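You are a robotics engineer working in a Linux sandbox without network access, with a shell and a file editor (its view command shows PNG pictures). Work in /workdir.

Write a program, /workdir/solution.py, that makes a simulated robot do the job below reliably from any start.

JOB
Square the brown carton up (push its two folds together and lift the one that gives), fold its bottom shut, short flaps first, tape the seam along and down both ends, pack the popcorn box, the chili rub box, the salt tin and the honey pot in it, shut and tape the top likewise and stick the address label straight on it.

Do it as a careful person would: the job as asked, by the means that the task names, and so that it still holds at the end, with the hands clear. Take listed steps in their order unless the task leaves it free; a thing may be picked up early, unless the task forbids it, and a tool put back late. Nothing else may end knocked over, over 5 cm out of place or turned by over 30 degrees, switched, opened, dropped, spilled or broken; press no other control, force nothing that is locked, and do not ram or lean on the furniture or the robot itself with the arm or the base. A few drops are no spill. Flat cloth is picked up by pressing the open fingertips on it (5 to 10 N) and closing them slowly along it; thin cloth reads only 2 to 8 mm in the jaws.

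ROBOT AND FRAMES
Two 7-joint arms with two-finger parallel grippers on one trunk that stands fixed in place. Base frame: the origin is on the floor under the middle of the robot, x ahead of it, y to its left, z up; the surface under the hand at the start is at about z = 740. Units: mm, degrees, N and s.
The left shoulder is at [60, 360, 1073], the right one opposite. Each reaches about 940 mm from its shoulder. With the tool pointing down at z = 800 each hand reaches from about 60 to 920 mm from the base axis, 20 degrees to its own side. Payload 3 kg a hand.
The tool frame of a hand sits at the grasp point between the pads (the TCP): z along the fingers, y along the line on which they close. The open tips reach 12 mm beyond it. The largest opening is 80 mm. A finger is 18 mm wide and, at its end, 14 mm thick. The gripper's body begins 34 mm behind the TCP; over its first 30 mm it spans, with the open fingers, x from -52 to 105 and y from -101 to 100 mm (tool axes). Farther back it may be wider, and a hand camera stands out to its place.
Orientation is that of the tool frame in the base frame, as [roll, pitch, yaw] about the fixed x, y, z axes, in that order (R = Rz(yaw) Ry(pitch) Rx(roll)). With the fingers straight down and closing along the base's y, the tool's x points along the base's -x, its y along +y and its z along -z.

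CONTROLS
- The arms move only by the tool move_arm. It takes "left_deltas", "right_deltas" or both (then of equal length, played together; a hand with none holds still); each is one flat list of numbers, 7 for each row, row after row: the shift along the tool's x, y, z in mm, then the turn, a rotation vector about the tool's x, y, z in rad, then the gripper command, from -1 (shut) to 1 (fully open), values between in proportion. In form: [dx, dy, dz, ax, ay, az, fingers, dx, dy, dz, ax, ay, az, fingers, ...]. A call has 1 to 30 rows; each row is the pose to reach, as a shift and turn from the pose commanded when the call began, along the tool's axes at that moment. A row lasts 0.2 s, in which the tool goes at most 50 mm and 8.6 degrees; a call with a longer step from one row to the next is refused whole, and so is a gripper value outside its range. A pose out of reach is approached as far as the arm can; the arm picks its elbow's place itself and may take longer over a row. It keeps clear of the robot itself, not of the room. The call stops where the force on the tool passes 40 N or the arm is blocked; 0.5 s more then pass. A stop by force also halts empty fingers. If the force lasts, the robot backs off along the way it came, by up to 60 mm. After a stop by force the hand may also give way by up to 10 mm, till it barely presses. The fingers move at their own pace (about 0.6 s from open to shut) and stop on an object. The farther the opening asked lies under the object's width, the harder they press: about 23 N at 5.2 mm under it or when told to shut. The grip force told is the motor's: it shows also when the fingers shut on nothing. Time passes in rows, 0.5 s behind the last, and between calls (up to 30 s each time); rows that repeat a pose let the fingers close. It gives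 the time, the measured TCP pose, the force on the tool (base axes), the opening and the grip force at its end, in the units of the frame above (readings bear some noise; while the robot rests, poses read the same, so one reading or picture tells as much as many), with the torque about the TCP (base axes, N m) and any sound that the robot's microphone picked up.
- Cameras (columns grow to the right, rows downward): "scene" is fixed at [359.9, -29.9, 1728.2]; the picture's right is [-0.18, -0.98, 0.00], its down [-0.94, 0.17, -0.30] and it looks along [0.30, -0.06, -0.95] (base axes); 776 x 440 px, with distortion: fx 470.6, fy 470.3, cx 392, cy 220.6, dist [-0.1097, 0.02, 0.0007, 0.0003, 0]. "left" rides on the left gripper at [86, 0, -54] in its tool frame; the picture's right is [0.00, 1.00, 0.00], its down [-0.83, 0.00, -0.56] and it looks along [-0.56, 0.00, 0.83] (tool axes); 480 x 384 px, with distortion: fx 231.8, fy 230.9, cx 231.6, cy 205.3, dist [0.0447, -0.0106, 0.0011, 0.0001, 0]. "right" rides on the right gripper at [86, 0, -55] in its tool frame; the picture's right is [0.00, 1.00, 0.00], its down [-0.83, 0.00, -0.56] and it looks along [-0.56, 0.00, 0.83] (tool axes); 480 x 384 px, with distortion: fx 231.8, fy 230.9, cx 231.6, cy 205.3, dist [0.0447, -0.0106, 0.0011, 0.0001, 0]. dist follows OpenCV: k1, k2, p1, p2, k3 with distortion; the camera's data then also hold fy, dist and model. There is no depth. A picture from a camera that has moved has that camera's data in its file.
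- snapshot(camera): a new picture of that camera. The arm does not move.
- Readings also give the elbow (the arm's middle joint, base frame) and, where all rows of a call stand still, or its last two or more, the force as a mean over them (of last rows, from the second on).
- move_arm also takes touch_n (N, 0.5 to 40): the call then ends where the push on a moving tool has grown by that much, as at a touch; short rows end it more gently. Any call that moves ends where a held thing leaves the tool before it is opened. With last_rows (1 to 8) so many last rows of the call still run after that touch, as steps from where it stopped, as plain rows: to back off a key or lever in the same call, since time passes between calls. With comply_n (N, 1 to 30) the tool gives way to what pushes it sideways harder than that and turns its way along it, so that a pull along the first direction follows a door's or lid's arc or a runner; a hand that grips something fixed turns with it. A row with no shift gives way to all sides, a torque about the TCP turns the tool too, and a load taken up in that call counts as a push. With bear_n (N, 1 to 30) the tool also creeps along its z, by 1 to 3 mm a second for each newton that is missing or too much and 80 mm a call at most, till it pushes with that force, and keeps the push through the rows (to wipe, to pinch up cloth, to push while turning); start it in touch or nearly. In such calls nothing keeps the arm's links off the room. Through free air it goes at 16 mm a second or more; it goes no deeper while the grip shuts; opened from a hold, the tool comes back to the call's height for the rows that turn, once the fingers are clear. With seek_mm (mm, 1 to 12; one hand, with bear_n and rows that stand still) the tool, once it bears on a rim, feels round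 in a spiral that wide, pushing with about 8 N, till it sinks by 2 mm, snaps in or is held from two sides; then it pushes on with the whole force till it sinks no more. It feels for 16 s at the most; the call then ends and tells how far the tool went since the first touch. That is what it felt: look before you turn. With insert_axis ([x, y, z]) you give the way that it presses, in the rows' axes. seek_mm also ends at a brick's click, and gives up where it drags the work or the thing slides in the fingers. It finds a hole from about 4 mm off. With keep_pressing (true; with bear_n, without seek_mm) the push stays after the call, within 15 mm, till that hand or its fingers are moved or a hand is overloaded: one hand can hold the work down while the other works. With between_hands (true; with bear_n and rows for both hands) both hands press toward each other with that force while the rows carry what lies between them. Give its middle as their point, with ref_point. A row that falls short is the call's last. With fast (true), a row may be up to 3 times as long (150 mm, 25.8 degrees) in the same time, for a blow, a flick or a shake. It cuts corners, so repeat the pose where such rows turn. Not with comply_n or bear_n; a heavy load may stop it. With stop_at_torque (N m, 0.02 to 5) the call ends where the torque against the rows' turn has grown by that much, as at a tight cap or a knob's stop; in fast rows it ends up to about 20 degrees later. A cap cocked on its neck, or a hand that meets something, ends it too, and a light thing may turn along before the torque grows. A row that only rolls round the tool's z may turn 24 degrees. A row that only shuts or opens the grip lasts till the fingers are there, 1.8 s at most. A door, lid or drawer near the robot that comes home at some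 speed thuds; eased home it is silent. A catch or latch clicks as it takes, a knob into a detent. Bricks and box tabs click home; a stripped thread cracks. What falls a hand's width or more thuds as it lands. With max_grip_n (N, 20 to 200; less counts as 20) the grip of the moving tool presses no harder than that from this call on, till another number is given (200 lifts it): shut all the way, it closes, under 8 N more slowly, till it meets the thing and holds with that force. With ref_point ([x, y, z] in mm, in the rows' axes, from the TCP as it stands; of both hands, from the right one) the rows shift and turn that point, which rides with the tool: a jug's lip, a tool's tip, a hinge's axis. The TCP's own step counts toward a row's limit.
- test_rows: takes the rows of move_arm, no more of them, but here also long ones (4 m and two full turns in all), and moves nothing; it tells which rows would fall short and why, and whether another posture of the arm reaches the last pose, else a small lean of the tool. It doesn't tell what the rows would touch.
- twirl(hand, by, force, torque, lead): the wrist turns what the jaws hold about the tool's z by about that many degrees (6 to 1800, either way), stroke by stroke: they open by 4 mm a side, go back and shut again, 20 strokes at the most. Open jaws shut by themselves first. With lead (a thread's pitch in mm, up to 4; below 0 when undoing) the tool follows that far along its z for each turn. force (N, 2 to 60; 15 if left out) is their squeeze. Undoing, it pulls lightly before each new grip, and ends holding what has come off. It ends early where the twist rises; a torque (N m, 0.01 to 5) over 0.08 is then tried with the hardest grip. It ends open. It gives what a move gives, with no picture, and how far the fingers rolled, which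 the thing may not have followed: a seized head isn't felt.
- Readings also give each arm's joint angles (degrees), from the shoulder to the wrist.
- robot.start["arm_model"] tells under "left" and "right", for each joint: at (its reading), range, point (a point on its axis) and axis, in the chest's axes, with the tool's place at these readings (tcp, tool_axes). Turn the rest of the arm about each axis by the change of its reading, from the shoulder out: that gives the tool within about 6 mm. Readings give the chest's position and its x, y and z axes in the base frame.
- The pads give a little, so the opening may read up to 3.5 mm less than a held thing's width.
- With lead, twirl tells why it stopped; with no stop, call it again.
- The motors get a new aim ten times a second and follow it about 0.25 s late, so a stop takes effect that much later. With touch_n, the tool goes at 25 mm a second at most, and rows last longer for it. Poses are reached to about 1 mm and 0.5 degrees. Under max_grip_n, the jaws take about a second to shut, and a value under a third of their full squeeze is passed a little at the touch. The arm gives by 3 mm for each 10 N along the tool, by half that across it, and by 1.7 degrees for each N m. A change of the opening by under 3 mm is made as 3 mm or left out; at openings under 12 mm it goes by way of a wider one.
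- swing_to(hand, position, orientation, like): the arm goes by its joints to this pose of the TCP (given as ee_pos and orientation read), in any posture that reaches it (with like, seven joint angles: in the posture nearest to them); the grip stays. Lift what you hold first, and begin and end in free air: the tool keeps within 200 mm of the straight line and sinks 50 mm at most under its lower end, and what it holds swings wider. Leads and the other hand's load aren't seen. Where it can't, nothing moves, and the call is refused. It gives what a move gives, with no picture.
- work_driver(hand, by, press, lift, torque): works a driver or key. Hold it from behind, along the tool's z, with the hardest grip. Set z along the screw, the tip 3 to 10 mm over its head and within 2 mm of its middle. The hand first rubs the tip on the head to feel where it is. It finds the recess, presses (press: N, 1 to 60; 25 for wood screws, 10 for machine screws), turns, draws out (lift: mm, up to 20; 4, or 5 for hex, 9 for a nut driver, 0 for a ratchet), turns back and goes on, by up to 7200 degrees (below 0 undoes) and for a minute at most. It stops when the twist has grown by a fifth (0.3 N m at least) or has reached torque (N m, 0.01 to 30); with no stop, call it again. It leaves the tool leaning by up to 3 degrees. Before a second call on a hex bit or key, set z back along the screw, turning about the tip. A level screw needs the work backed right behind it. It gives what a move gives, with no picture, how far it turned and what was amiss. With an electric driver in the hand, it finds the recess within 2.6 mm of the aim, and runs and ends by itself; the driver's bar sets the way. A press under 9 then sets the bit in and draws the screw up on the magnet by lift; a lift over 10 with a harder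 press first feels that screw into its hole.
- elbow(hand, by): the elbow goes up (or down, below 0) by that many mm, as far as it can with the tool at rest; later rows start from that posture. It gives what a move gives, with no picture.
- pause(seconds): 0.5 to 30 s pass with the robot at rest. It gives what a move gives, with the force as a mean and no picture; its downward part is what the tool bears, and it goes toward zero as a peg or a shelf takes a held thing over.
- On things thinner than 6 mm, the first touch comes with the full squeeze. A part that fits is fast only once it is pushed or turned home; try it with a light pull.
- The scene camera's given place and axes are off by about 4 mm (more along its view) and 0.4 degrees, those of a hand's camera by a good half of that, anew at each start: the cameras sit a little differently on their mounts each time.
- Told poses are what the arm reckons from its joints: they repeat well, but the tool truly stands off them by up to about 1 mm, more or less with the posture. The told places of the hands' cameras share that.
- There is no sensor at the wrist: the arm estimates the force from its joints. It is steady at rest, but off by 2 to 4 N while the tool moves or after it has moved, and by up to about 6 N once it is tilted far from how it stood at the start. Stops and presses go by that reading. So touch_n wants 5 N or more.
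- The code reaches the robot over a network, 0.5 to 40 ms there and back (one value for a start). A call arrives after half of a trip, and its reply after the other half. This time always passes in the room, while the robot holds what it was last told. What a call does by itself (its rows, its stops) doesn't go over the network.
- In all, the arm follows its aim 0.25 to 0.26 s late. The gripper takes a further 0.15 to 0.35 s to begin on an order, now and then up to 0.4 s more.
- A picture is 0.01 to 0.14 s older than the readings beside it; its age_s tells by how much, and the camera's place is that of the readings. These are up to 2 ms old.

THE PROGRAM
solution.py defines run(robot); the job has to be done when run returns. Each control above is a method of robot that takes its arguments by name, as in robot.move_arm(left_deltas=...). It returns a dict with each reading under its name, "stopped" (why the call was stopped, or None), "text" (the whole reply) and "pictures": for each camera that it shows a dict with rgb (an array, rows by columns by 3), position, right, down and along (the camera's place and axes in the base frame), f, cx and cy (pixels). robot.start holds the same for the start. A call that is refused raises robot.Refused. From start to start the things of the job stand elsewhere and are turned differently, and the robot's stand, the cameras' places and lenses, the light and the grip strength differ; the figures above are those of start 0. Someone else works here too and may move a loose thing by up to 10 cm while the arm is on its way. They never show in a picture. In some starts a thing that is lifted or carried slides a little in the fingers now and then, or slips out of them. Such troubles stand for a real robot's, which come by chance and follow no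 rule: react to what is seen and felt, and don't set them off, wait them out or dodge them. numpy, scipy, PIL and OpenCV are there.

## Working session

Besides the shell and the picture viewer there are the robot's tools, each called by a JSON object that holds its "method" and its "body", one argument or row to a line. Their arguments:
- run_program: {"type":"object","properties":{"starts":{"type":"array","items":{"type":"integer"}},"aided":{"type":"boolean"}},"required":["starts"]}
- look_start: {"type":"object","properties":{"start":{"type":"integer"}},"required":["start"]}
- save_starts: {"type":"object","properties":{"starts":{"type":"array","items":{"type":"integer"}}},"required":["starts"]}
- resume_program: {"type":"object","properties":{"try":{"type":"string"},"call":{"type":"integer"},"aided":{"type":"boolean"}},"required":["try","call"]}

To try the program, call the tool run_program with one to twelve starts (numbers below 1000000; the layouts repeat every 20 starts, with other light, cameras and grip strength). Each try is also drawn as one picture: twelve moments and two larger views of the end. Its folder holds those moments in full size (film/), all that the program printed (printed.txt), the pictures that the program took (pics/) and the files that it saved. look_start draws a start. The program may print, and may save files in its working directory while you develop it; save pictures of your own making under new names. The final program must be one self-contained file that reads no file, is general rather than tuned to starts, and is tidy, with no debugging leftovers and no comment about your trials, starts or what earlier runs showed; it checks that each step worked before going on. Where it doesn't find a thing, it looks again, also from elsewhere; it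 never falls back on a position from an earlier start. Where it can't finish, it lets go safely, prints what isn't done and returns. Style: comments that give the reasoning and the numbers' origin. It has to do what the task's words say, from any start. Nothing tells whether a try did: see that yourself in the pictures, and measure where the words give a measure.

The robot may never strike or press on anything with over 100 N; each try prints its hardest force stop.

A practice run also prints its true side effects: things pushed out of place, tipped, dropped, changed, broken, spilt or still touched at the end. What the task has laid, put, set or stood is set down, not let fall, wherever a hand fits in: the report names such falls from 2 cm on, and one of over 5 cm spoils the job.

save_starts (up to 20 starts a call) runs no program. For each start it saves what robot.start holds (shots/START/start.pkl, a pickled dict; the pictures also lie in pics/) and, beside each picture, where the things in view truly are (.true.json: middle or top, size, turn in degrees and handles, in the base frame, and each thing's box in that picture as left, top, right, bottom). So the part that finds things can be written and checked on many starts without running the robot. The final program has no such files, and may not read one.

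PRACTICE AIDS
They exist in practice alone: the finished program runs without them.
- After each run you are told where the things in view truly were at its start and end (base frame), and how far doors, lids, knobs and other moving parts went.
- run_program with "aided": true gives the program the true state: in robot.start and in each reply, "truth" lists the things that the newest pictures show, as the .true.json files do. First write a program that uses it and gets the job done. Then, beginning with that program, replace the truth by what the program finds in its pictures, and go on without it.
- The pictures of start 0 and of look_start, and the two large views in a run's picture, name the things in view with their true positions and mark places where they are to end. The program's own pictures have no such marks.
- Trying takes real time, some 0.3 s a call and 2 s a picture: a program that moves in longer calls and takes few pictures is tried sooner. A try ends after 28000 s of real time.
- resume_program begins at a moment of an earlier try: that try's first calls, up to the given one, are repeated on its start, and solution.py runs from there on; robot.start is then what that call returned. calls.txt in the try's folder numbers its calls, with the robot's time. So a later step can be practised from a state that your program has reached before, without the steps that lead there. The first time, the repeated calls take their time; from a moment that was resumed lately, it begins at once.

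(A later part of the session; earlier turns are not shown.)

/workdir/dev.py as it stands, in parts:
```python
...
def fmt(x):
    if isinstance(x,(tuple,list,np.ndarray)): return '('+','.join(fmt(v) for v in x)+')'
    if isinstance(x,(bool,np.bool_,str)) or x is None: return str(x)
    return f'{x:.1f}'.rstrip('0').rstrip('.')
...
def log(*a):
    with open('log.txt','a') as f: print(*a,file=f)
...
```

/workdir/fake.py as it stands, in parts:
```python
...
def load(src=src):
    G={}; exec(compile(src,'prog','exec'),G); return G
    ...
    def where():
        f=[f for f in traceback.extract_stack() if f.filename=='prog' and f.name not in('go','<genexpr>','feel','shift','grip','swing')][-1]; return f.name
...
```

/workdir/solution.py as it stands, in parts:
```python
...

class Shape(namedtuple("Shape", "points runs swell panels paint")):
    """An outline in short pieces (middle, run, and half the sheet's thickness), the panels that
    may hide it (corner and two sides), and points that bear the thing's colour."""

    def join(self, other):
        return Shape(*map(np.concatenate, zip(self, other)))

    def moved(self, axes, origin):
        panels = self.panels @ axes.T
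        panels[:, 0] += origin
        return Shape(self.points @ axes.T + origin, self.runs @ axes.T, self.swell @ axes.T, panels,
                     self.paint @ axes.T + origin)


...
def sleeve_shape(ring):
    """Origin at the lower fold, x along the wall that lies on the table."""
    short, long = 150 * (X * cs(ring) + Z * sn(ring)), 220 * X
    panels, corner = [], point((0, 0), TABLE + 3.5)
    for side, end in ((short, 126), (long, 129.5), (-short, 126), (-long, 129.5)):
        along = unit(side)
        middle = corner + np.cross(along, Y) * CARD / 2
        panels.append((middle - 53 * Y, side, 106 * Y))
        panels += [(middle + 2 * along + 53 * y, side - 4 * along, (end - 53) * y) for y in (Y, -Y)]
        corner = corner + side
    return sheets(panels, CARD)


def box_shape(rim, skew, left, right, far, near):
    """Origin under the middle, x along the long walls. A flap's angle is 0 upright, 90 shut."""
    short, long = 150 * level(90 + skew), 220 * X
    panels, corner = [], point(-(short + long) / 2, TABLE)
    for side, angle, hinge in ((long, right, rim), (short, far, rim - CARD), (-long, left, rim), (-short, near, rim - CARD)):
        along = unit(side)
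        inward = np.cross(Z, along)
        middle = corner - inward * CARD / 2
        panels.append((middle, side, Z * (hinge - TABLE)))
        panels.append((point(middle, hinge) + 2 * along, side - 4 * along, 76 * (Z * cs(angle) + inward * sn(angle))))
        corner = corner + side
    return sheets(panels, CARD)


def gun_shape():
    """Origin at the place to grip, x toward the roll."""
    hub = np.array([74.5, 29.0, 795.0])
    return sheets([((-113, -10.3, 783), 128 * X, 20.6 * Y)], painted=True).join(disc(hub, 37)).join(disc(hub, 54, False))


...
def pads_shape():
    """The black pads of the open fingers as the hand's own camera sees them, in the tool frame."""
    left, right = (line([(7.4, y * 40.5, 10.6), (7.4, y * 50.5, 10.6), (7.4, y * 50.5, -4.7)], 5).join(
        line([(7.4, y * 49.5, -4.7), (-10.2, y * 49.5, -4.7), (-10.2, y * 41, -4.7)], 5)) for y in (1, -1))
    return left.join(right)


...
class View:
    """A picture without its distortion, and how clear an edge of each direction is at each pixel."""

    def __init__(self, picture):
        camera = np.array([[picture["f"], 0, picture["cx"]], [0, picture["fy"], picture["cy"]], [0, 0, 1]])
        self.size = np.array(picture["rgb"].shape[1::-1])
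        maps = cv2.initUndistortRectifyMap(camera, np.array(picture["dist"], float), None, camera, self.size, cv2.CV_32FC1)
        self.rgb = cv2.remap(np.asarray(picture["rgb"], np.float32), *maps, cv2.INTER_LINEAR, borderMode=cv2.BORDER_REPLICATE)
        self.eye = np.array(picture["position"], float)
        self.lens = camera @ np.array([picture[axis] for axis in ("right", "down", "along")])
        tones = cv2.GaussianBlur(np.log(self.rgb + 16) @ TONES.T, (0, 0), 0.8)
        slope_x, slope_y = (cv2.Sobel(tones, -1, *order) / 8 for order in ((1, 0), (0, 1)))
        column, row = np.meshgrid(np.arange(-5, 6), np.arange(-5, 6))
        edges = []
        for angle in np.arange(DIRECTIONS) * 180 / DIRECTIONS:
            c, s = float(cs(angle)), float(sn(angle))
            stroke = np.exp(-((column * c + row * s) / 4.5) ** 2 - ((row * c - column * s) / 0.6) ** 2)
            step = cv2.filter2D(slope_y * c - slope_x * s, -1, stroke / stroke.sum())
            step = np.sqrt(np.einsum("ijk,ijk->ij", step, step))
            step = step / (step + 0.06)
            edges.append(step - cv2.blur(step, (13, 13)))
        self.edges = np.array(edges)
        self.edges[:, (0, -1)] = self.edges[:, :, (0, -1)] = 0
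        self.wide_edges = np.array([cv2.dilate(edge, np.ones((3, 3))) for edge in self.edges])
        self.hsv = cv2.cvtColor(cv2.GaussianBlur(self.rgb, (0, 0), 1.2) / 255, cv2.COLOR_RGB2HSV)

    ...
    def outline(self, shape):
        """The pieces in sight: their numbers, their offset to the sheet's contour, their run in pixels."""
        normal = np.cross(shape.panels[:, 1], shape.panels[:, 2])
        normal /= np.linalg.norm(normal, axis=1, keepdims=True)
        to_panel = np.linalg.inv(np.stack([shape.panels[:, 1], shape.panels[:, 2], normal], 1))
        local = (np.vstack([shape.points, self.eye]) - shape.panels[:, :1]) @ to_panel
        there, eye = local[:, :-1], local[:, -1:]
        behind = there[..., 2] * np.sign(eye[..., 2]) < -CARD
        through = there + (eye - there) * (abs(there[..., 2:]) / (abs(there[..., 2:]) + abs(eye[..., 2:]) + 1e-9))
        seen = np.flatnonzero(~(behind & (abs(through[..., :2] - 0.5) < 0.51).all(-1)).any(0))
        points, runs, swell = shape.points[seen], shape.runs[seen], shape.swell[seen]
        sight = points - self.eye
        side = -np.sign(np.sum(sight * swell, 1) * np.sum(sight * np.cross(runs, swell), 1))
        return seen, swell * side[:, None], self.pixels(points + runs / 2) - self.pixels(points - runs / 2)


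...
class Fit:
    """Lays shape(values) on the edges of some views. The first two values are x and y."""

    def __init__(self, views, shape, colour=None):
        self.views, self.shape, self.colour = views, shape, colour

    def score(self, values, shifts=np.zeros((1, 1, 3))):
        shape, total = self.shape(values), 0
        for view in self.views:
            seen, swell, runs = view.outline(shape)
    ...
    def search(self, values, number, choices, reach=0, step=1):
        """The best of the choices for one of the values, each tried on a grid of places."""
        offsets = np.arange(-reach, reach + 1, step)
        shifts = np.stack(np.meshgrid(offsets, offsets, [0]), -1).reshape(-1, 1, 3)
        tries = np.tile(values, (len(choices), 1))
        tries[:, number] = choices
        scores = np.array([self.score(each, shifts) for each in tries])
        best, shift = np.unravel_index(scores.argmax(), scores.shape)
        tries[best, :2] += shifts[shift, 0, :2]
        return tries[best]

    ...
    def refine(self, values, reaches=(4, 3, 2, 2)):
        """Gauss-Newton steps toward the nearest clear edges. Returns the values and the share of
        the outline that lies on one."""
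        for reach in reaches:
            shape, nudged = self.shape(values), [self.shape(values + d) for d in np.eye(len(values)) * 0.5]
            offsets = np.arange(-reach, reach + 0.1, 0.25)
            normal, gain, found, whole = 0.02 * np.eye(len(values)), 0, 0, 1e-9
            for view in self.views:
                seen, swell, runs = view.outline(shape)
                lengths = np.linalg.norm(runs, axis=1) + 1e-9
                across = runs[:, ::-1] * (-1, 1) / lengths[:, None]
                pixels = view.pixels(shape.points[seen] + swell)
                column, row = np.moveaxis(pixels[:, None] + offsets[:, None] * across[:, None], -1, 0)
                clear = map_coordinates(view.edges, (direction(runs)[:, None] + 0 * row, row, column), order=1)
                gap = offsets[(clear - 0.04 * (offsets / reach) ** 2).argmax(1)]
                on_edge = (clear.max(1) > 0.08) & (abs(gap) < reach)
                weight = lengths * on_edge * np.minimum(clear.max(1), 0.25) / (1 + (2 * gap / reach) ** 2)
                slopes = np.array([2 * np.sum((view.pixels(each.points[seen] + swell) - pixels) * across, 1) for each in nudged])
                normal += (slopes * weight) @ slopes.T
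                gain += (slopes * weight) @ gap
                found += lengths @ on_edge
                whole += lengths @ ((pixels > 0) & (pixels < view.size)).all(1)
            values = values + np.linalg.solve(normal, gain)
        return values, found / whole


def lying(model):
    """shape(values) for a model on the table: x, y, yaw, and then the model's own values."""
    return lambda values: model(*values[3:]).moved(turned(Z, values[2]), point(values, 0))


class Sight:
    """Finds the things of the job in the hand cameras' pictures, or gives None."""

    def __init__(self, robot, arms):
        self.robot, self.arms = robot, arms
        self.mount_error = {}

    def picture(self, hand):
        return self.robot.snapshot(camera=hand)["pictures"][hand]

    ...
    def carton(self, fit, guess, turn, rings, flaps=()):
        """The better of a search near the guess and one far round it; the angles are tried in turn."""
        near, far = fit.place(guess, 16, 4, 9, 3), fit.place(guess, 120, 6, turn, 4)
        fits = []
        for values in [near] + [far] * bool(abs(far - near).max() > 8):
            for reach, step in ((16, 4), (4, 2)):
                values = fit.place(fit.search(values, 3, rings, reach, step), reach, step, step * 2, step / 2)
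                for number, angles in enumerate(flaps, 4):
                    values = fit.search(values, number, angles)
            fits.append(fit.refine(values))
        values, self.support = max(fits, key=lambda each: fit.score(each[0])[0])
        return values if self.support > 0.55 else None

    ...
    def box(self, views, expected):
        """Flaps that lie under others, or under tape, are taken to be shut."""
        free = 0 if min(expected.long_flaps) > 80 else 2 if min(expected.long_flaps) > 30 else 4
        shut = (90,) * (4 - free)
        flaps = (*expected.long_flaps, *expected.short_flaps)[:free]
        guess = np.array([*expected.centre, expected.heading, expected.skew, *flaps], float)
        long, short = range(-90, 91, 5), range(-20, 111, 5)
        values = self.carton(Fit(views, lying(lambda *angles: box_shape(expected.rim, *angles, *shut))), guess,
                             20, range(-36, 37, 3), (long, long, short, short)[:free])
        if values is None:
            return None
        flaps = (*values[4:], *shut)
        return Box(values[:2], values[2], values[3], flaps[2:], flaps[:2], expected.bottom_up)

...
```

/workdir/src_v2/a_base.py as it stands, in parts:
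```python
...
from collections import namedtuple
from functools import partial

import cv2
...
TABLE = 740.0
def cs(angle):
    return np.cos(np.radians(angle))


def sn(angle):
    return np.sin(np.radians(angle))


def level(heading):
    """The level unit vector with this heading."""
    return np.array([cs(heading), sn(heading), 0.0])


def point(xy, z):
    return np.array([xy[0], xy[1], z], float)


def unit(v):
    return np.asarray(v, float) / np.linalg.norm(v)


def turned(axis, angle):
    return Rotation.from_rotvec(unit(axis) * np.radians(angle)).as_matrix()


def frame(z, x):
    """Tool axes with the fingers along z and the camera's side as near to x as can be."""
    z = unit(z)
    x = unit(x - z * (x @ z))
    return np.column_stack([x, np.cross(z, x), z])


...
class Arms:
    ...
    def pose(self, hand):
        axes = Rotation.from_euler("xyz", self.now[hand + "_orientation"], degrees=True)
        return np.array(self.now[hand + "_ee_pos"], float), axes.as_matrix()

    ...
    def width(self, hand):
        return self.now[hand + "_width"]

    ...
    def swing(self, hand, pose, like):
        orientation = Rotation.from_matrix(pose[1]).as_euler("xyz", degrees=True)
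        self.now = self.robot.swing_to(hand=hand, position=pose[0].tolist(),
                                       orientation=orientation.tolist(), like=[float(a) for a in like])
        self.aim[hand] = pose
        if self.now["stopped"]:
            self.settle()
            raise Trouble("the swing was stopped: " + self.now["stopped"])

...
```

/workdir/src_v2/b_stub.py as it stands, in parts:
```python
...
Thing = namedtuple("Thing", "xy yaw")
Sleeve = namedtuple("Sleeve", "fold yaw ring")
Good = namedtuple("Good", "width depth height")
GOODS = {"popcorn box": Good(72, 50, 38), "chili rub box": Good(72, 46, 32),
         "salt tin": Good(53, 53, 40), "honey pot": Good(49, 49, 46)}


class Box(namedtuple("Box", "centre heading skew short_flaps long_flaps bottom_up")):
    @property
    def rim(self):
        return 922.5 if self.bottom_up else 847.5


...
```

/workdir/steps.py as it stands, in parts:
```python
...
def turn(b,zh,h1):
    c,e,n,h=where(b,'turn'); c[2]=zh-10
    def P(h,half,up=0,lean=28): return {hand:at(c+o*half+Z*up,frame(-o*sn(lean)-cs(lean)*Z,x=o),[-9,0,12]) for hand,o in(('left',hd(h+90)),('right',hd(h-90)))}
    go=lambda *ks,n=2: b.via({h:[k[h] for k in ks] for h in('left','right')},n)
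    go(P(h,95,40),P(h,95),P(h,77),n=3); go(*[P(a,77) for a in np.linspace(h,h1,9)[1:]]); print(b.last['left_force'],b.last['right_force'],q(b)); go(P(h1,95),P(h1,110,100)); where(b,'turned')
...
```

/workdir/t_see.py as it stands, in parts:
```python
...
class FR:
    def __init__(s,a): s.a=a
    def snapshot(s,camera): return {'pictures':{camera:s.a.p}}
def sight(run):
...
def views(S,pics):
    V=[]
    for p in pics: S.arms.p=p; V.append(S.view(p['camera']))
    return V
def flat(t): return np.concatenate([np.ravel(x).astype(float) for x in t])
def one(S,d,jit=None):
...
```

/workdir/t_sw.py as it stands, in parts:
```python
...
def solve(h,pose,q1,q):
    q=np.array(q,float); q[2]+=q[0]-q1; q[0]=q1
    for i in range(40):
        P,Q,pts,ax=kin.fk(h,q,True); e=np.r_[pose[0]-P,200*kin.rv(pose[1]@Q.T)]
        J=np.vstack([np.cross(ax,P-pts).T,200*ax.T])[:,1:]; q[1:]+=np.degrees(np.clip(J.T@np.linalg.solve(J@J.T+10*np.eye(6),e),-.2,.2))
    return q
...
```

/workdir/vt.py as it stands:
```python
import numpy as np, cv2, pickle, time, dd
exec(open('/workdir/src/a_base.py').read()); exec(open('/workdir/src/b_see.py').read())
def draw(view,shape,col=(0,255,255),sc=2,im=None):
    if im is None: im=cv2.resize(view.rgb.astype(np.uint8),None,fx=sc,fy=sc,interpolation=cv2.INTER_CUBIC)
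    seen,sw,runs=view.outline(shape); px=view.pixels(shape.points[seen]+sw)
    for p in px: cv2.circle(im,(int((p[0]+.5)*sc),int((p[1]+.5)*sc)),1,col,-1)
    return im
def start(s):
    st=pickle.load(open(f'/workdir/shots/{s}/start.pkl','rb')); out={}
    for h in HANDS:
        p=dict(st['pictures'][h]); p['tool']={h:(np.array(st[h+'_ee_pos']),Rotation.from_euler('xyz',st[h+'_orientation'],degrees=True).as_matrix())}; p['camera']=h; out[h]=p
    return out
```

View /workdir/v/m1.png

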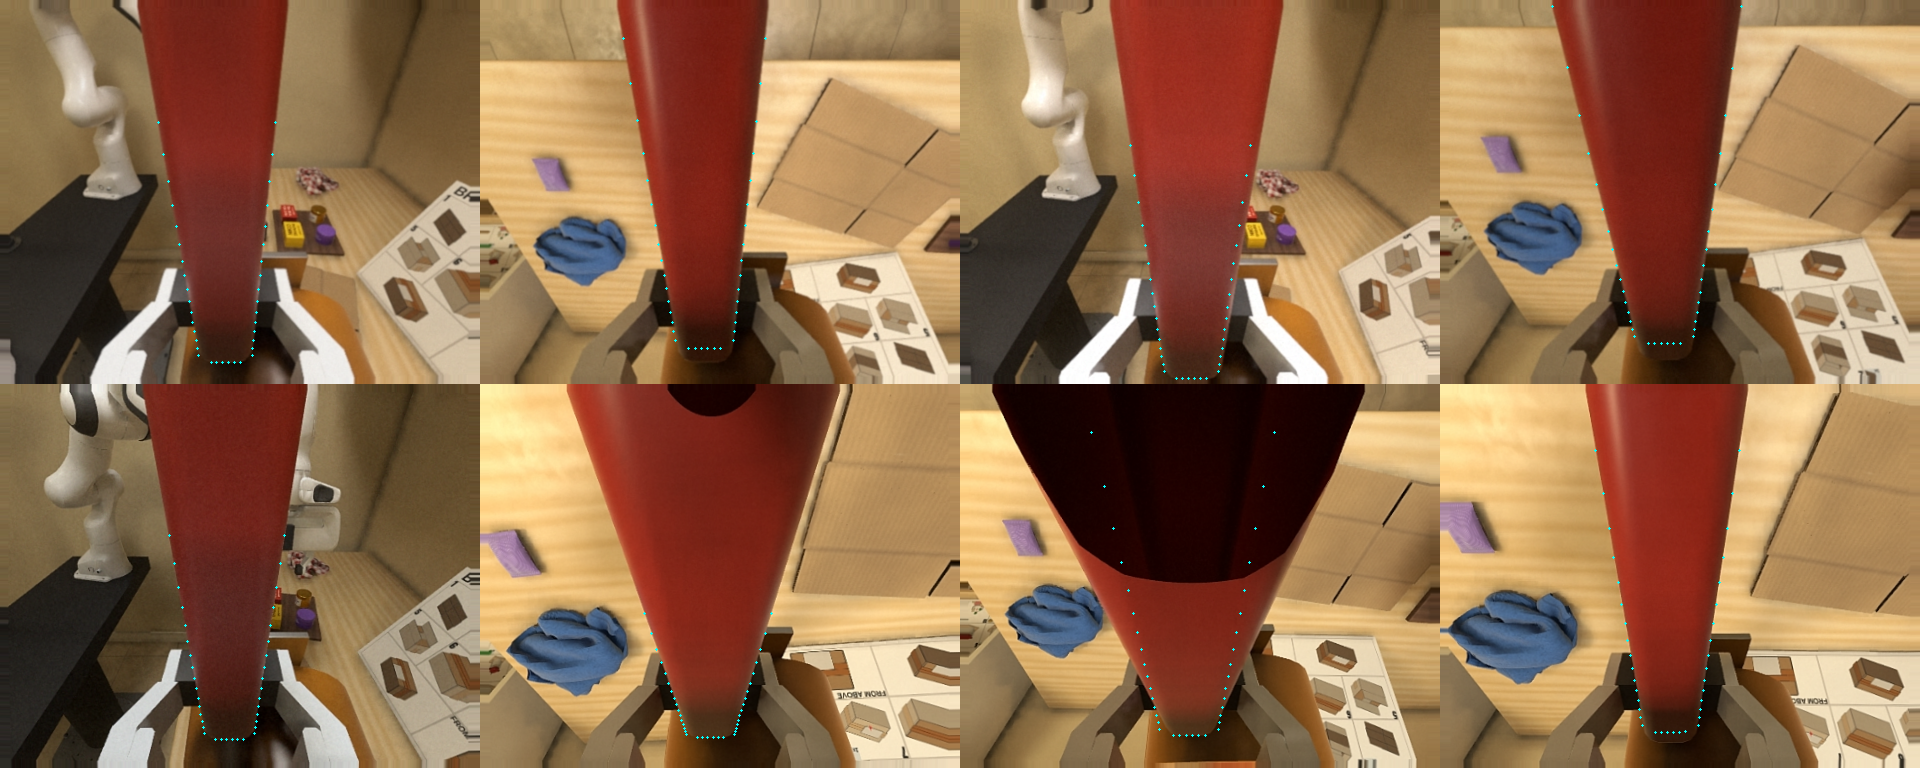

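```bash
cd /workdir && cat > src/b_see.py <<'E'


# ---------------------------------------------------------------------------- shapes
Thing = namedtuple("Thing", "xy yaw")
Sleeve = namedtuple("Sleeve", "fold yaw ring")
Good = namedtuple("Good", "width depth height form colour")
Lying = namedtuple("Lying", "xy yaw floor good")
GOODS = {"popcorn box": Good(72, 50, 38, "box", "yellow"), "chili rub box": Good(72, 46, 32, "box", "red"),
         "salt tin": Good(53, 53, 40, "can", "purple"), "honey pot": Good(49, 49, 46, "can", "yellow")}
BOARD, FEEDER = 752.0, 815.0
CARD = 3.5


class Box(namedtuple("Box", "centre heading skew short_flaps long_flaps bottom_up")):
    @property
    def rim(self):
        return 922.5 if self.bottom_up else 847.5


class Shape(namedtuple("Shape", "points runs swell panels paint")):
    """An outline in short pieces (middle, run, and half the sheet's thickness), the panels that
    may hide it (corner and two sides), and points that bear the thing's colour."""

    def join(self, *others):
        return Shape(*map(np.concatenate, zip(self, *others)))

    def painted(self, points):
        return self._replace(paint=np.array(points, float))

    def moved(self, axes, origin):
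        panels = self.panels @ axes.T
        panels[:, 0] += origin
        return Shape(self.points @ axes.T + origin, self.runs @ axes.T, self.swell @ axes.T, panels,
                     self.paint @ axes.T + origin)


def grid(xs, ys, zs):
    return np.array(list(product(xs, ys, zs)), float)


def sheets(panels, thickness=0.01, pieces=10):
    panels = np.array(panels, float)
    corner, a, b = panels[:, 0], panels[:, 1], panels[:, 2]
    starts, edges = np.stack([corner, corner + a, corner + a + b, corner + b], 1), np.stack([a, b, -a, -b], 1)
    points = starts[:, :, None] + edges[:, :, None] * ((np.arange(pieces) + 0.5) / pieces)[:, None]
    normal = np.cross(a, b)
    swell = normal * thickness / 2 / np.linalg.norm(normal, axis=1, keepdims=True)
    return Shape(points.reshape(-1, 3), np.repeat(edges.reshape(-1, 3), pieces, 0) / pieces,
                 np.repeat(swell, 4 * pieces, 0), panels, np.zeros((0, 3)))


def line(corners, pieces=1):
    corners = np.array(corners, float)
    runs = np.diff(corners, axis=0) / pieces
    points = (corners[:-1, None] + runs[:, None] * (np.arange(pieces) + 0.5)[:, None]).reshape(-1, 3)
    return Shape(points, np.repeat(runs, pieces, 0), 0 * points, np.zeros((0, 3, 3)), np.zeros((0, 3)))


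def circle(radius, step=10):
    return np.array([level(angle) for angle in range(0, 361, step)]) * radius


def sleeve_shape(ring):
    """Origin at the lower fold, x along the wall that lies on the table."""
    short, long = 150 * (X * cs(ring) + Z * sn(ring)), 220 * X
    panels, corner = [], point((0, 0), TABLE + 3.5)
    for side, end in ((short, 126), (long, 129.5), (-short, 126), (-long, 129.5)):
        along = unit(side)
        middle = corner + np.cross(along, Y) * CARD / 2
        panels.append((middle - 53 * Y, side, 106 * Y))
        panels += [(middle + 2 * along + 53 * y, side - 4 * along, (end - 53) * y) for y in (Y, -Y)]
        corner = corner + side
    return sheets(panels, CARD)


def box_shape(rim, skew, left, right, far, near):
    """Origin under the middle, x along the long walls. A flap's angle is 0 upright, 90 shut."""
    short, long = 150 * level(90 + skew), 220 * X
    panels, corner = [], point(-(short + long) / 2, TABLE)
    for side, angle, hinge in ((long, right, rim), (short, far, rim - CARD), (-long, left, rim), (-short, near, rim - CARD)):
        along = unit(side)
        inward = np.cross(Z, along)
        middle = corner - inward * CARD / 2
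        panels.append((middle, side, Z * (hinge - TABLE)))
        panels.append((point(middle, hinge) + 2 * along, side - 4 * along, 76 * (Z * cs(angle) + inward * sn(angle))))
        corner = corner + side
    return sheets(panels, CARD)


def gun_shape():
    """Origin at the place to grip, x toward the roll."""
    hub = np.array([74.5, 29.0, 795.0])
    handle = sheets([((-113, -10.3, 783), 128 * X, 20.6 * Y)]).painted(grid((-95, -50, -5), (-7, 0, 7), [783]))
    return handle.join(line(hub + circle(37)).painted(hub + circle(26, 40)), line(hub + circle(54)))


def held_handle_shape():
    """The upper edges of the gun's handle, where the camera of the hand that holds it sees them (tool frame)."""
    return line([(70, 10.3, -14), (5, 10.3, -14)], 16).join(line([(70, -10.3, -14), (5, -10.3, -14)], 16)).painted(
        grid(range(10, 61, 10), (-9, 9), [-14]))


def good_shape(good, floor):
    """y along its width, where the jaws are to close."""
    half = np.array([good.depth, good.width, good.height]) / 2
    middle = Z * (floor + half[2])
    if good.form == "can":
        lid = middle + Z * half[2]
        return line(lid + circle(half[0])).painted(lid + circle(0.8 * half[0], 30))
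    a, b, up = np.diag(2 * half)
    if good.form == "roll":
        ends = [line(middle + side * b / 2 + circle(half[0])[9:28, [2, 2, 0]] * -Z + circle(half[0])[9:28, [1, 1, 1]] * X) for side in (1, -1)]
        return sheets([(middle - (a + b) / 2, a, b)]).join(*ends).painted(middle + grid((-0.8, 0, 0.8), (-0.8, 0, 0.8), [0]) * half)
    foot = middle - half
    walls = sheets([(foot, a, up), (foot + b, a, up), (foot, b, up), (foot + a, b, up)], pieces=4)
    return sheets([(foot + up, a, b)]).join(walls).painted(middle + grid((-1, 1), (-1, -0.4, 0.4, 1), (-1, 1)) * (half - 3))


def tipped(good):
    """The good lying on its side."""
    if good.form == "box":
        return good._replace(depth=good.height, height=good.depth)
    return good._replace(width=good.height, height=good.width, form="roll")


def label_shape(height):
    return sheets([((-57, -38, height), 114 * X, 76 * Y)]).painted(grid((-48, 0, 48), (-32, 0, 32), [height]))


def pads_shape():
    """The black pads of the open fingers as the hand's own camera sees them, in the tool frame."""
    left, right = (line([(7.4, y * 40.5, 10.6), (7.4, y * 50.5, 10.6), (7.4, y * 50.5, -4.7)], 5).join(
        line([(7.4, y * 49.5, -4.7), (-10.2, y * 49.5, -4.7), (-10.2, y * 41, -4.7)], 5)) for y in (1, -1))
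    return left.join(right)


# ---------------------------------------------------------------------------- seeing
TONES = np.array([[1 / 3, 1 / 3, 1 / 3], [3.6, -5, 1.4], [1, 0, -1]], np.float32)
DIRECTIONS = 12
COLOURS = {"red": (4, 13, 0.52), "yellow": (42, 19, 0.66), "purple": (290, 55, 0.25), "orange": (30, 12, 0.62)}


class View:
    """A picture without its distortion, and how clear an edge of each direction is at each pixel."""

    def __init__(self, picture):
        camera = np.array([[picture["f"], 0, picture["cx"]], [0, picture["fy"], picture["cy"]], [0, 0, 1]])
        self.size = np.array(picture["rgb"].shape[1::-1])
        maps = cv2.initUndistortRectifyMap(camera, np.array(picture["dist"], float), None, camera, self.size, cv2.CV_32FC1)
        self.rgb = cv2.remap(np.asarray(picture["rgb"], np.float32), *maps, cv2.INTER_LINEAR, borderMode=cv2.BORDER_REPLICATE)
        self.eye = np.array(picture["position"], float)
        self.lens = camera @ np.array([picture[axis] for axis in ("right", "down", "along")])
        tones = cv2.GaussianBlur(np.log(self.rgb + 16) @ TONES.T, (0, 0), 0.8)
        slope_x, slope_y = (cv2.Sobel(tones, -1, *order) / 8 for order in ((1, 0), (0, 1)))
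        column, row = np.meshgrid(np.arange(-5, 6), np.arange(-5, 6))
        edges = []
        for angle in np.arange(DIRECTIONS) * 180 / DIRECTIONS:
            c, s = float(cs(angle)), float(sn(angle))
            stroke = np.exp(-((column * c + row * s) / 4.5) ** 2 - ((row * c - column * s) / 0.6) ** 2)
            step = cv2.filter2D(slope_y * c - slope_x * s, -1, stroke / stroke.sum())
            step = np.sqrt(np.einsum("ijk,ijk->ij", step, step))
            step = step / (step + 0.06)
            edges.append(step - cv2.blur(step, (13, 13)))
        self.edges = np.array(edges)
        self.edges[:, (0, -1)] = self.edges[:, :, (0, -1)] = 0
        self.wide_edges = np.array([cv2.dilate(edge, np.ones((3, 3))) for edge in self.edges])
        hue, saturation, value = cv2.split(cv2.cvtColor(cv2.GaussianBlur(self.rgb, (0, 0), 1.2) / 255, cv2.COLOR_RGB2HSV))
        self.masks = {colour: (abs((hue - middle + 180) % 360 - 180) < spread) & (saturation > least) & (value > 0.1)
                      for colour, (middle, spread, least) in COLOURS.items()}
        self.masks["white"] = (saturation < 0.25) & (value > 0.45)

    def in_frame(self, origin, axes):
        """The same view, taking points of another frame."""
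        view = copy(self)
        view.eye, view.lens = (self.eye - origin) @ axes, self.lens @ axes
        return view

    def pixels(self, points):
        ray = (points - self.eye) @ self.lens.T
        return ray[..., :2] / np.maximum(ray[..., 2:], 1)

    def index(self, pixels):
        column, row = np.moveaxis(np.clip(np.rint(pixels), 0, self.size - 1).astype(int), -1, 0)
        return row, column

    def shows(self, colour, points):
        return self.masks[colour][self.index(self.pixels(points))]

    def outline(self, shape):
        """The pieces in sight: their numbers, their offset to the sheet's contour, their run in pixels."""
        normal = np.cross(shape.panels[:, 1], shape.panels[:, 2])
        normal /= np.linalg.norm(normal, axis=1, keepdims=True)
        to_panel = np.linalg.inv(np.stack([shape.panels[:, 1], shape.panels[:, 2], normal], 1))
        local = (np.vstack([shape.points, self.eye]) - shape.panels[:, :1]) @ to_panel
        there, eye = local[:, :-1], local[:, -1:]
        behind = there[..., 2] * np.sign(eye[..., 2]) < -CARD
        through = there + (eye - there) * (abs(there[..., 2:]) / (abs(there[..., 2:]) + abs(eye[..., 2:]) + 1e-9))
        seen = np.flatnonzero(~(behind & (abs(through[..., :2] - 0.5) < 0.51).all(-1)).any(0))
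        points, runs, swell = shape.points[seen], shape.runs[seen], shape.swell[seen]
        sight = points - self.eye
        side = -np.sign(np.sum(sight * swell, 1) * np.sum(sight * np.cross(runs, swell), 1))
        return seen, swell * side[:, None], self.pixels(points + runs / 2) - self.pixels(points - runs / 2)


def direction(runs):
    return np.rint(np.arctan2(runs[:, 1], runs[:, 0]) / np.pi * DIRECTIONS).astype(int) % DIRECTIONS


class Fit:
    """Lays shape(values) on the edges of some views. The first two values are x and y."""

    def __init__(self, views, shape, colour=None):
        self.views, self.shape, self.colour = views, shape, colour

    def paint(self, shape, shifts=np.zeros((1, 1, 3))):
        return np.mean([view.shows(self.colour, shape.paint + shifts).mean(1) for view in self.views], axis=0)

    def score(self, values, shifts=np.zeros((1, 1, 3))):
        shape, total, length = self.shape(values), np.zeros(len(shifts)), 0
        paint = self.paint(shape, shifts) if self.colour else total.copy()
        hopeful = paint >= paint.max() / 2
        for view in self.views:
            seen, swell, runs = view.outline(shape)
            lengths = np.linalg.norm(runs, axis=1)
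            row, column = view.index(view.pixels(shape.points[seen] + swell + shifts[hopeful]))
            total[hopeful] += (view.wide_edges[direction(runs), row, column] - 0.07) @ lengths
            length += lengths.sum()
        return np.where(hopeful, total + 0.3 * paint * length, -np.inf)

    def search(self, values, number, choices, reach=0, step=1):
        """The best of the choices for one of the values, each tried on a grid of places."""
        offsets = np.arange(-reach, reach + step / 2, step)
        shifts = np.stack(np.meshgrid(offsets, offsets, [0]), -1).reshape(-1, 1, 3)
        tries = np.tile(values, (len(choices), 1))
        tries[:, number] = choices
        scores = np.array([self.score(each, shifts) for each in tries])
        best, shift = np.unravel_index(scores.argmax(), scores.shape)
        tries[best, :2] += shifts[shift, 0, :2]
        return tries[best]

    def place(self, values, reach, step, turn, turn_step):
        return self.search(values, 2, values[2] + np.arange(-turn, turn + 1, turn_step), reach, step)

    def refine(self, values, reaches=(4, 3, 2, 2)):
        """Gauss-Newton steps toward the nearest clear edges. Returns the values and the share of
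        the outline that lies on one."""
        for reach in reaches:
            shape, nudged = self.shape(values), [self.shape(values + d) for d in np.eye(len(values)) * 0.5]
            offsets = np.arange(-reach, reach + 0.1, 0.25)
            normal, gain, found, whole = 0.02 * np.eye(len(values)), 0, 0, 1e-9
            for view in self.views:
                seen, swell, runs = view.outline(shape)
                lengths = np.linalg.norm(runs, axis=1) + 1e-9
                across = runs[:, ::-1] * (-1, 1) / lengths[:, None]
                pixels = view.pixels(shape.points[seen] + swell)
                column, row = np.moveaxis(pixels[:, None] + offsets[:, None] * across[:, None], -1, 0)
                clear = map_coordinates(view.edges, (direction(runs)[:, None] + 0 * row, row, column), order=1)
                gap = offsets[(clear - 0.04 * (offsets / reach) ** 2).argmax(1)]
                on_edge = (clear.max(1) > 0.08) & (abs(gap) < reach)
                weight = lengths * on_edge * np.minimum(clear.max(1), 0.25) / (1 + (2 * gap / reach) ** 2)
                slopes = np.array([2 * np.sum((view.pixels(each.points[seen] + swell) - pixels) * across, 1) for each in nudged])
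                normal += (slopes * weight) @ slopes.T
                gain += (slopes * weight) @ gap
                found += lengths @ on_edge
                whole += lengths @ ((pixels > 0) & (pixels < view.size)).all(1)
            values = values + np.linalg.solve(normal, gain)
        return values, found / whole


def lying(model):
    """shape(values) for a model on the table: x, y, yaw, and then the model's own values."""
    return lambda values: model(*values[3:]).moved(turned(Z, values[2]), point(values, 0))


class Sight:
    """Finds the things of the job in the hand cameras' pictures, or gives None."""

    def __init__(self, robot, arms):
        self.robot, self.arms = robot, arms
        self.mount_error = {}

    def picture(self, hand):
        return self.robot.snapshot(camera=hand)["pictures"][hand]

    def view(self, hand):
        view, (tcp, axes) = View(self.picture(hand)), self.arms.pose(hand)
        if hand not in self.mount_error and self.arms.width(hand) > 79:
            fit = Fit([view.in_frame(tcp, axes)], lambda shift: pads_shape().moved(np.eye(3), shift))
            shift, support = fit.refine(fit.place(np.zeros(3), 8, 1, 8, 1))
            if support > 0.9:
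                self.mount_error[hand] = shift
        view.eye -= axes @ self.mount_error.get(hand, np.zeros(3))
        return view

    def carton(self, fit, guess, turn, rings, flaps=()):
        """The better of a search near the guess and one far round it; the angles are tried in turn."""
        near, far = fit.place(guess, 16, 4, 9, 3), fit.place(guess, 120, 6, turn, 4)
        fits = []
        for values in [near] + [far] * bool(abs(far - near).max() > 8):
            for reach, step in ((16, 4), (4, 2)):
                values = fit.place(fit.search(values, 3, rings, reach, step), reach, step, step * 2, step / 2)
                for number, angles in enumerate(flaps, 4):
                    values = fit.search(values, number, angles)
            fits.append(fit.refine(values))
        values, self.support = max(fits, key=lambda each: fit.score(each[0])[0])
        return values if self.support > 0.55 else None

    def sleeve(self, views, expected):
        guess = np.array([*expected.fold, expected.yaw, expected.ring], float)
        values = self.carton(Fit(views, lying(sleeve_shape)), guess, 36, range(2, 120, 3))
        return None if values is None else Sleeve(values[:2], *values[2:])

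    def box(self, views, expected):
        """Flaps that lie under others, or under tape, are taken to be shut."""
        free = 0 if min(expected.long_flaps) > 80 else 2 if min(expected.long_flaps) > 30 else 4
        shut = (90,) * (4 - free)
        flaps = (*expected.long_flaps, *expected.short_flaps)[:free]
        guess = np.array([*expected.centre, expected.heading, expected.skew, *flaps], float)
        long, short = range(-90, 91, 5), range(-20, 111, 5)
        values = self.carton(Fit(views, lying(lambda *angles: box_shape(expected.rim, *angles, *shut))), guess,
                             20, range(-36, 37, 3), (long, long, short, short)[:free])
        if values is None:
            return None
        flaps = (*values[4:], *shut)
        return Box(values[:2], values[2], values[3], flaps[2:], flaps[:2], expected.bottom_up)

    def thing(self, views, shape, colour, expected, reach, turn):
        """The best place for a coloured shape, and its merit: 1 if all edges and all the colour are there."""
        fit = Fit(views, lying(lambda: shape), colour)
        values = fit.place(np.array([*expected.xy, expected.yaw], float), reach, 4, turn, 5)
        values, self.support = fit.refine(fit.place(values, 4, 1, min(turn, 4), 1), (3, 2, 2))
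        self.paint = fit.paint(fit.shape(values))[0]
        return Thing(values[:2], values[2] if turn else expected.yaw), 0.7 * self.support + 0.3 * self.paint

    def gun(self, views, expected, reach=140, turn=30):
        gun, merit = self.thing(views, gun_shape(), "red", expected, reach, turn)
        return gun if merit > 0.78 else None

    def gun_sag(self):
        """By how many degrees the gun's head has sunk about the line on which the jaws close."""
        view = self.view("right").in_frame(*self.arms.pose("right"))
        fit = Fit([view], lambda values: held_handle_shape().moved(turned(Y, values[2]), point((0, values[1]), 0)), "red")
        return fit.refine(fit.search(np.zeros(3), 2, np.arange(-3, 19, 0.5), 1.5, 0.25))[0][2]

    def good(self, views, name, expected, reach):
        """On the board or the table, upright or on its side: the more usual way wins a tie."""
        found = []
        for doubt, good, floor in ((0, GOODS[name], BOARD), (0.03, GOODS[name], TABLE),
                                   (0.05, tipped(GOODS[name]), BOARD), (0.08, tipped(GOODS[name]), TABLE)):
            thing, merit = self.thing(views, good_shape(good, floor), good.colour, expected, reach, 0 if good.form == "can" else 90)
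            found.append((merit - doubt, Lying(*thing, floor, good)))
        self.merit, best = max(found, key=lambda each: each[0])
        return best if self.merit > 0.72 else None

    def still_there(self, views, expected):
        there, merit = self.thing(views, good_shape(expected.good, expected.floor), expected.good.colour, expected, 60, 0)
        return merit > 0.4 and np.linalg.norm(there.xy - expected.xy) < 7

    def label(self, views, expected, height):
        label, merit = self.thing(views, label_shape(height), "white", expected, 140, 35)
        return label if merit > 0.78 else None
E
python - <<'E'
s=open('/workdir/src/a_base.py').read()
s=s.replace("from functools import partial\n","from contextlib import suppress\nfrom copy import copy\nfrom functools import partial\nfrom itertools import product\n")
open('/workdir/src/a_base.py','w').write(s)
E
cat > t_good.py <<'E'
from t_see import *
from multiprocessing import Pool
def job(run):
    S=sight(run); out=[]; prev=None
    for f in sorted(glob.glob(run+'/d*.pkl')):
        d=dd.load(f); k=d['kind']; tag=f[5:22]
        if k=='hand' and d['name']=='red tape gun' and 20<d['width']<24 and d['name'] in d['T']:
            S.arms.p=d['pics'][0]; t=d['T'][d['name']]['tilt']%90; out.append(('sag',tag,S.gun_sag()-t,t))
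        if k in('gun','label') and d['true'] is not None:
            o,V=one(S,d); out.append((k,tag,None if o is None else flat(o)-flat(d['true']),S.support,S.paint))
        if k!='good' or d['true'] is None: continue
        V=views(S,d['pics']); name=d['args'][0]; e=Thing(*d['args'][1][:2]); tr=d['true']; z=d['pics'][0]['tool']['left'][0][2]; t0=time.time()
        if d.get('last'):
            e=Lying(e.xy,e.yaw,BOARD,GOODS[name]); out.append(('last',tag,S.still_there(V,e),np.linalg.norm(e.xy-tr[0]),S.support,S.paint)); continue
        if z>950: o=S.good(V,name,Thing(np.array([755.,60]),0),200); prev=V
        else: o=S.good(prev+V,name,e,24)
        out.append(('far' if z>950 else 'near',tag,name,None if o is None else np.r_[o.xy-tr[0],(o.yaw-tr[1]+90)%180-90 if o.good.form=='box' else 0,o.floor-752,o.good.height-GOODS[name].height],S.merit,time.time()-t0))
    return out
if __name__=='__main__':
    R=sum(Pool(2).map(job,sorted(r for a in sys.argv[1:] for r in glob.glob(f'runs/{a}*'))),[]); pickle.dump(R,open('v/t_good.pkl','wb'))
    e=np.array([r[2] for r in R if r[0]=='sag']); print('sag',len(e),e.mean().round(2),e.std().round(2),[fmt(r[1:]) for r in R if r[0]=='sag' and abs(r[2]-e.mean())>1.5])
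    for k in('gun','label'):
        L=[r for r in R if r[0]==k]; print(k,len(L),'min',np.min([r[3:] for r in L],0).round(2),[fmt(r[1:]) for r in L if r[2] is None or abs(r[2]).max()>3])
    L=[r for r in R if r[0]=='last']; print('last',len(L),np.min([r[4:] for r in L if r[3]<6],0).round(2),[fmt(r[1:]) for r in L if not r[2] or r[3]>6])
    for k in('far','near'):
        L=[r for r in R if r[0]==k]; G=np.array([r[3] for r in L if r[3] is not None]); print(k,len(L),'rms',np.sqrt((G**2).mean(0)).round(1),'merit pct',np.percentile([r[4] for r in L],[2,10,50]).round(2),'t',np.mean([r[5] for r in L]).round(1))
        for r in L:
            if r[3] is None or abs(r[3]).max()>3.2: print('   ',r[1],r[2],fmt(r[3]),round(r[4],2))
E
export OMP_NUM_THREADS=1; time python t_good.py 059 060 061 062 063 064
```

```text
multiprocessing.pool.RemoteTraceback: 
"""
Traceback (most recent call last):
  File "/workdir/t_good.py", line 12, in job
    V=views(S,d['pics']); name=d['args'][0]; e=Thing(*d['args'][1][:2]); tr=d['true']; z=d['pics'][0]['tool']['left'][0][2]; t0=time.time()
                                                      ~~~~~~~~~~~~^^^^
TypeError: 'NoneType' object is not subscriptable
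"""

The above exception was the direct cause of the following exception:

Traceback (most recent call last):
  File "/workdir/t_good.py", line 20, in <module>
    R=sum(Pool(2).map(job,sorted(r for a in sys.argv[1:] for r in glob.glob(f'runs/{a}*'))),[]); pickle.dump(R,open('v/t_good.pkl','wb'))
          ~~~~~~~~~~~^^^^^^^^^^^^^^^^^^^^^^^^^^^^^^^^^^^^^^^^^^^^^^^^^^^^^^^^^^^^^^^^^^^^^^
TypeError: 'NoneType' object is not subscriptable

real	1m19.530s
user	2m25.010s
sys	0m1.236s
```

```bash
cd /workdir && ls && cat mk.sh && wc -l src/* && cat src/a_base.py
```

```text
__pycache__
c_job_v1.py
dd.py
dev.py
devtail.py
fake.py
kin.py
lg.sh
lib0.py
mk.sh
mont.py
pics
runs
search.py
sheet.py
shots
solution.py
src
src_v2
start0
steps.py
t1.py
t_all.py
t_col.py
t_good.py
t_held.py
t_hsv.py
t_ik.py
t_ik2.py
t_ik3.py
t_lab.py
t_mask.py
t_pad.py
t_see.py
t_show.py
t_sw.py
t_tape.py
t_tp.py
tab.py
v
vis0.py
vt.py
x1.py
x2.py
x3.py
x4.py
x_shoot.py
#!/bin/bash
# mk.sh truth|dev|final [extra.py]
cd /workdir
B=src/b_see.py; [ -f $B ] || B=src/b_stub.py
cat src/a_base.py $B src/c_job.py > solution.py
[ "$1" = final ] && exit 0
[ "$1" = truth ] && echo "USE_TRUTH = True" >> solution.py
[ -n "$2" ] && cat $2 >> solution.py
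cat devtail.py >> solution.py
python -c "import ast;ast.parse(open('solution.py').read())"
  172 src/a_base.py
  361 src/b_see.py
   23 src/b_stub.py
  592 src/c_job.py
 1148 total
import re
from collections import namedtuple
from contextlib import suppress
from copy import copy
from functools import partial
from itertools import product

import cv2
import numpy as np
from scipy.ndimage import map_coordinates
from scipy.spatial.transform import Rotation, Slerp

# ---------------------------------------------------------------------------- geometry
HANDS = ("left", "right")
X, Y, Z = np.eye(3)
TABLE = 740.0


def cs(angle):
    return np.cos(np.radians(angle))


def sn(angle):
    return np.sin(np.radians(angle))


def level(heading):
    """The level unit vector with this heading."""
    return np.array([cs(heading), sn(heading), 0.0])


def point(xy, z):
    return np.array([xy[0], xy[1], z], float)


def unit(v):
    return np.asarray(v, float) / np.linalg.norm(v)


def turned(axis, angle):
    return Rotation.from_rotvec(unit(axis) * np.radians(angle)).as_matrix()


def frame(z, x):
    """Tool axes with the fingers along z and the camera's side as near to x as can be."""
    z = unit(z)
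    x = unit(x - z * (x @ z))
    return np.column_stack([x, np.cross(z, x), z])


def leaning(side, lean):
    """Fingers down, the wrist leaning by `lean` toward `side`, the camera on that side."""
    return frame(-side * sn(lean) - Z * cs(lean), side * cs(lean) - Z * sn(lean))


def placed(feature, where, axes):
    """The tool pose that brings `feature` (tool frame) to `where`."""
    return where - axes @ np.asarray(feature, float), axes


def sides(left):
    """Each hand with the side that it works from."""
    return (("left", left), ("right", -left))


# Places on the hand. The tips are 12 mm beyond the TCP and a finger is 18 mm wide.
TIP = (0, 0, 12)
INNER_EDGE = (-9, 0, 12)
OUTER_EDGE = (9, 0, 12)
DOWN = leaning(-X, 0)


class Trouble(Exception):
    """A step did not go as it should."""


# ---------------------------------------------------------------------------- moving
class Arms:
    """Moves the hands through poses given in the base frame."""

    def __init__(self, robot):
        self.robot, self.now = robot, robot.start
        self.aim = {hand: self.pose(hand) for hand in HANDS}
        self.opening = {hand: 80.0 for hand in HANDS}
        self.sounds = []

    def pose(self, hand):
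        axes = Rotation.from_euler("xyz", self.now[hand + "_orientation"], degrees=True)
        return np.array(self.now[hand + "_ee_pos"], float), axes.as_matrix()

    def force(self, hand):
        return np.array(self.now[hand + "_force"], float)

    def width(self, hand):
        return self.now[hand + "_width"]

    def joints(self, hand):
        return np.array(self.now[hand + "_joint angles"], float)

    def go(self, *stations, step=45, turn=8, rows=1, jaws=None, **options):
        """Straight lines through stations ({hand: pose}), by at most `step` mm and `turn`
        degrees a row. Returns whether a touch that was asked for ended the move."""
        self.opening.update(jaws or {})
        paths = {hand: [] for station in stations for hand in station}
        at = {hand: self.aim[hand] for hand in paths}
        for station in stations:
            count = rows
            for hand, (p, axes) in station.items():
                angle = np.degrees(Rotation.from_matrix(at[hand][1].T @ axes).magnitude())
                need = max(np.linalg.norm(p - at[hand][0]) / step, angle / turn)
                count = max(count, int(np.ceil(need)))
            for hand, (p0, axes0) in at.items():
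                p1, axes1 = at[hand] = station.get(hand, at[hand])
                between = Slerp([0, 1], Rotation.from_matrix([axes0, axes1]))
                paths[hand] += [(p0 + (p1 - p0) * k, between(k).as_matrix())
                                for k in np.linspace(0, 1, count + 1)[1:]]
        total = len(next(iter(paths.values())))
        return any(self.play({hand: path[first:first + 30] for hand, path in paths.items()}, options)
                   for first in range(0, total, 30))

    def play(self, paths, options):
        deltas = {}
        for hand, path in paths.items():
            p0, axes0 = self.aim[hand]
            deltas[hand + "_deltas"] = [
                float(value) for p, axes in path
                for value in (*axes0.T @ (p - p0), *Rotation.from_matrix(axes0.T @ axes).as_rotvec(),
                              self.opening[hand] / 40 - 1)]
            self.aim[hand] = path[-1]
        self.now = self.robot.move_arm(**deltas, **options)
        self.sounds += [word for heard in re.findall("heard:(.*)", self.now["text"]) for word in re.findall(r"\w+", heard)]
        stopped = self.now["stopped"] or ("out of reach" if "out of reach" in self.now["text"] else None)
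        if not stopped:
            return False
        self.settle()
        if "as much as was asked" in stopped:
            return True
        raise Trouble("the move was stopped: " + stopped)

    def settle(self):
        """After a stop the robot's aim is where it stands, no longer where it was sent."""
        self.aim = {hand: self.pose(hand) for hand in HANDS}

    def shift(self, **by):
        self.go({hand: (self.aim[hand][0] + d, self.aim[hand][1]) for hand, d in by.items()}, step=30)

    def grip(self, hand, opening):
        self.go({hand: self.aim[hand]}, rows=5, jaws={hand: opening})
        return self.width(hand)

    def wait(self, seconds):
        self.now = self.robot.pause(seconds=seconds)

    def swing(self, hand, pose, like):
        orientation = Rotation.from_matrix(pose[1]).as_euler("xyz", degrees=True)
        self.now = self.robot.swing_to(hand=hand, position=pose[0].tolist(),
                                       orientation=orientation.tolist(), like=[float(a) for a in like])
        self.aim[hand] = pose
        if self.now["stopped"]:
            self.settle()
            raise Trouble("the swing was stopped: " + self.now["stopped"])

    def feel(self, station, depths, push, enough):
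        """Goes on through station(depth) till push() has grown by `enough` since the first
        depth, which is to be in free air. Returns that depth, or None if nothing resisted."""
        self.go(station(depths[0]), step=6)
        free = push()
        for depth in depths[1:]:
            self.go(station(depth), step=3)
            if push() - free >= enough:
                return depth
        return None
```

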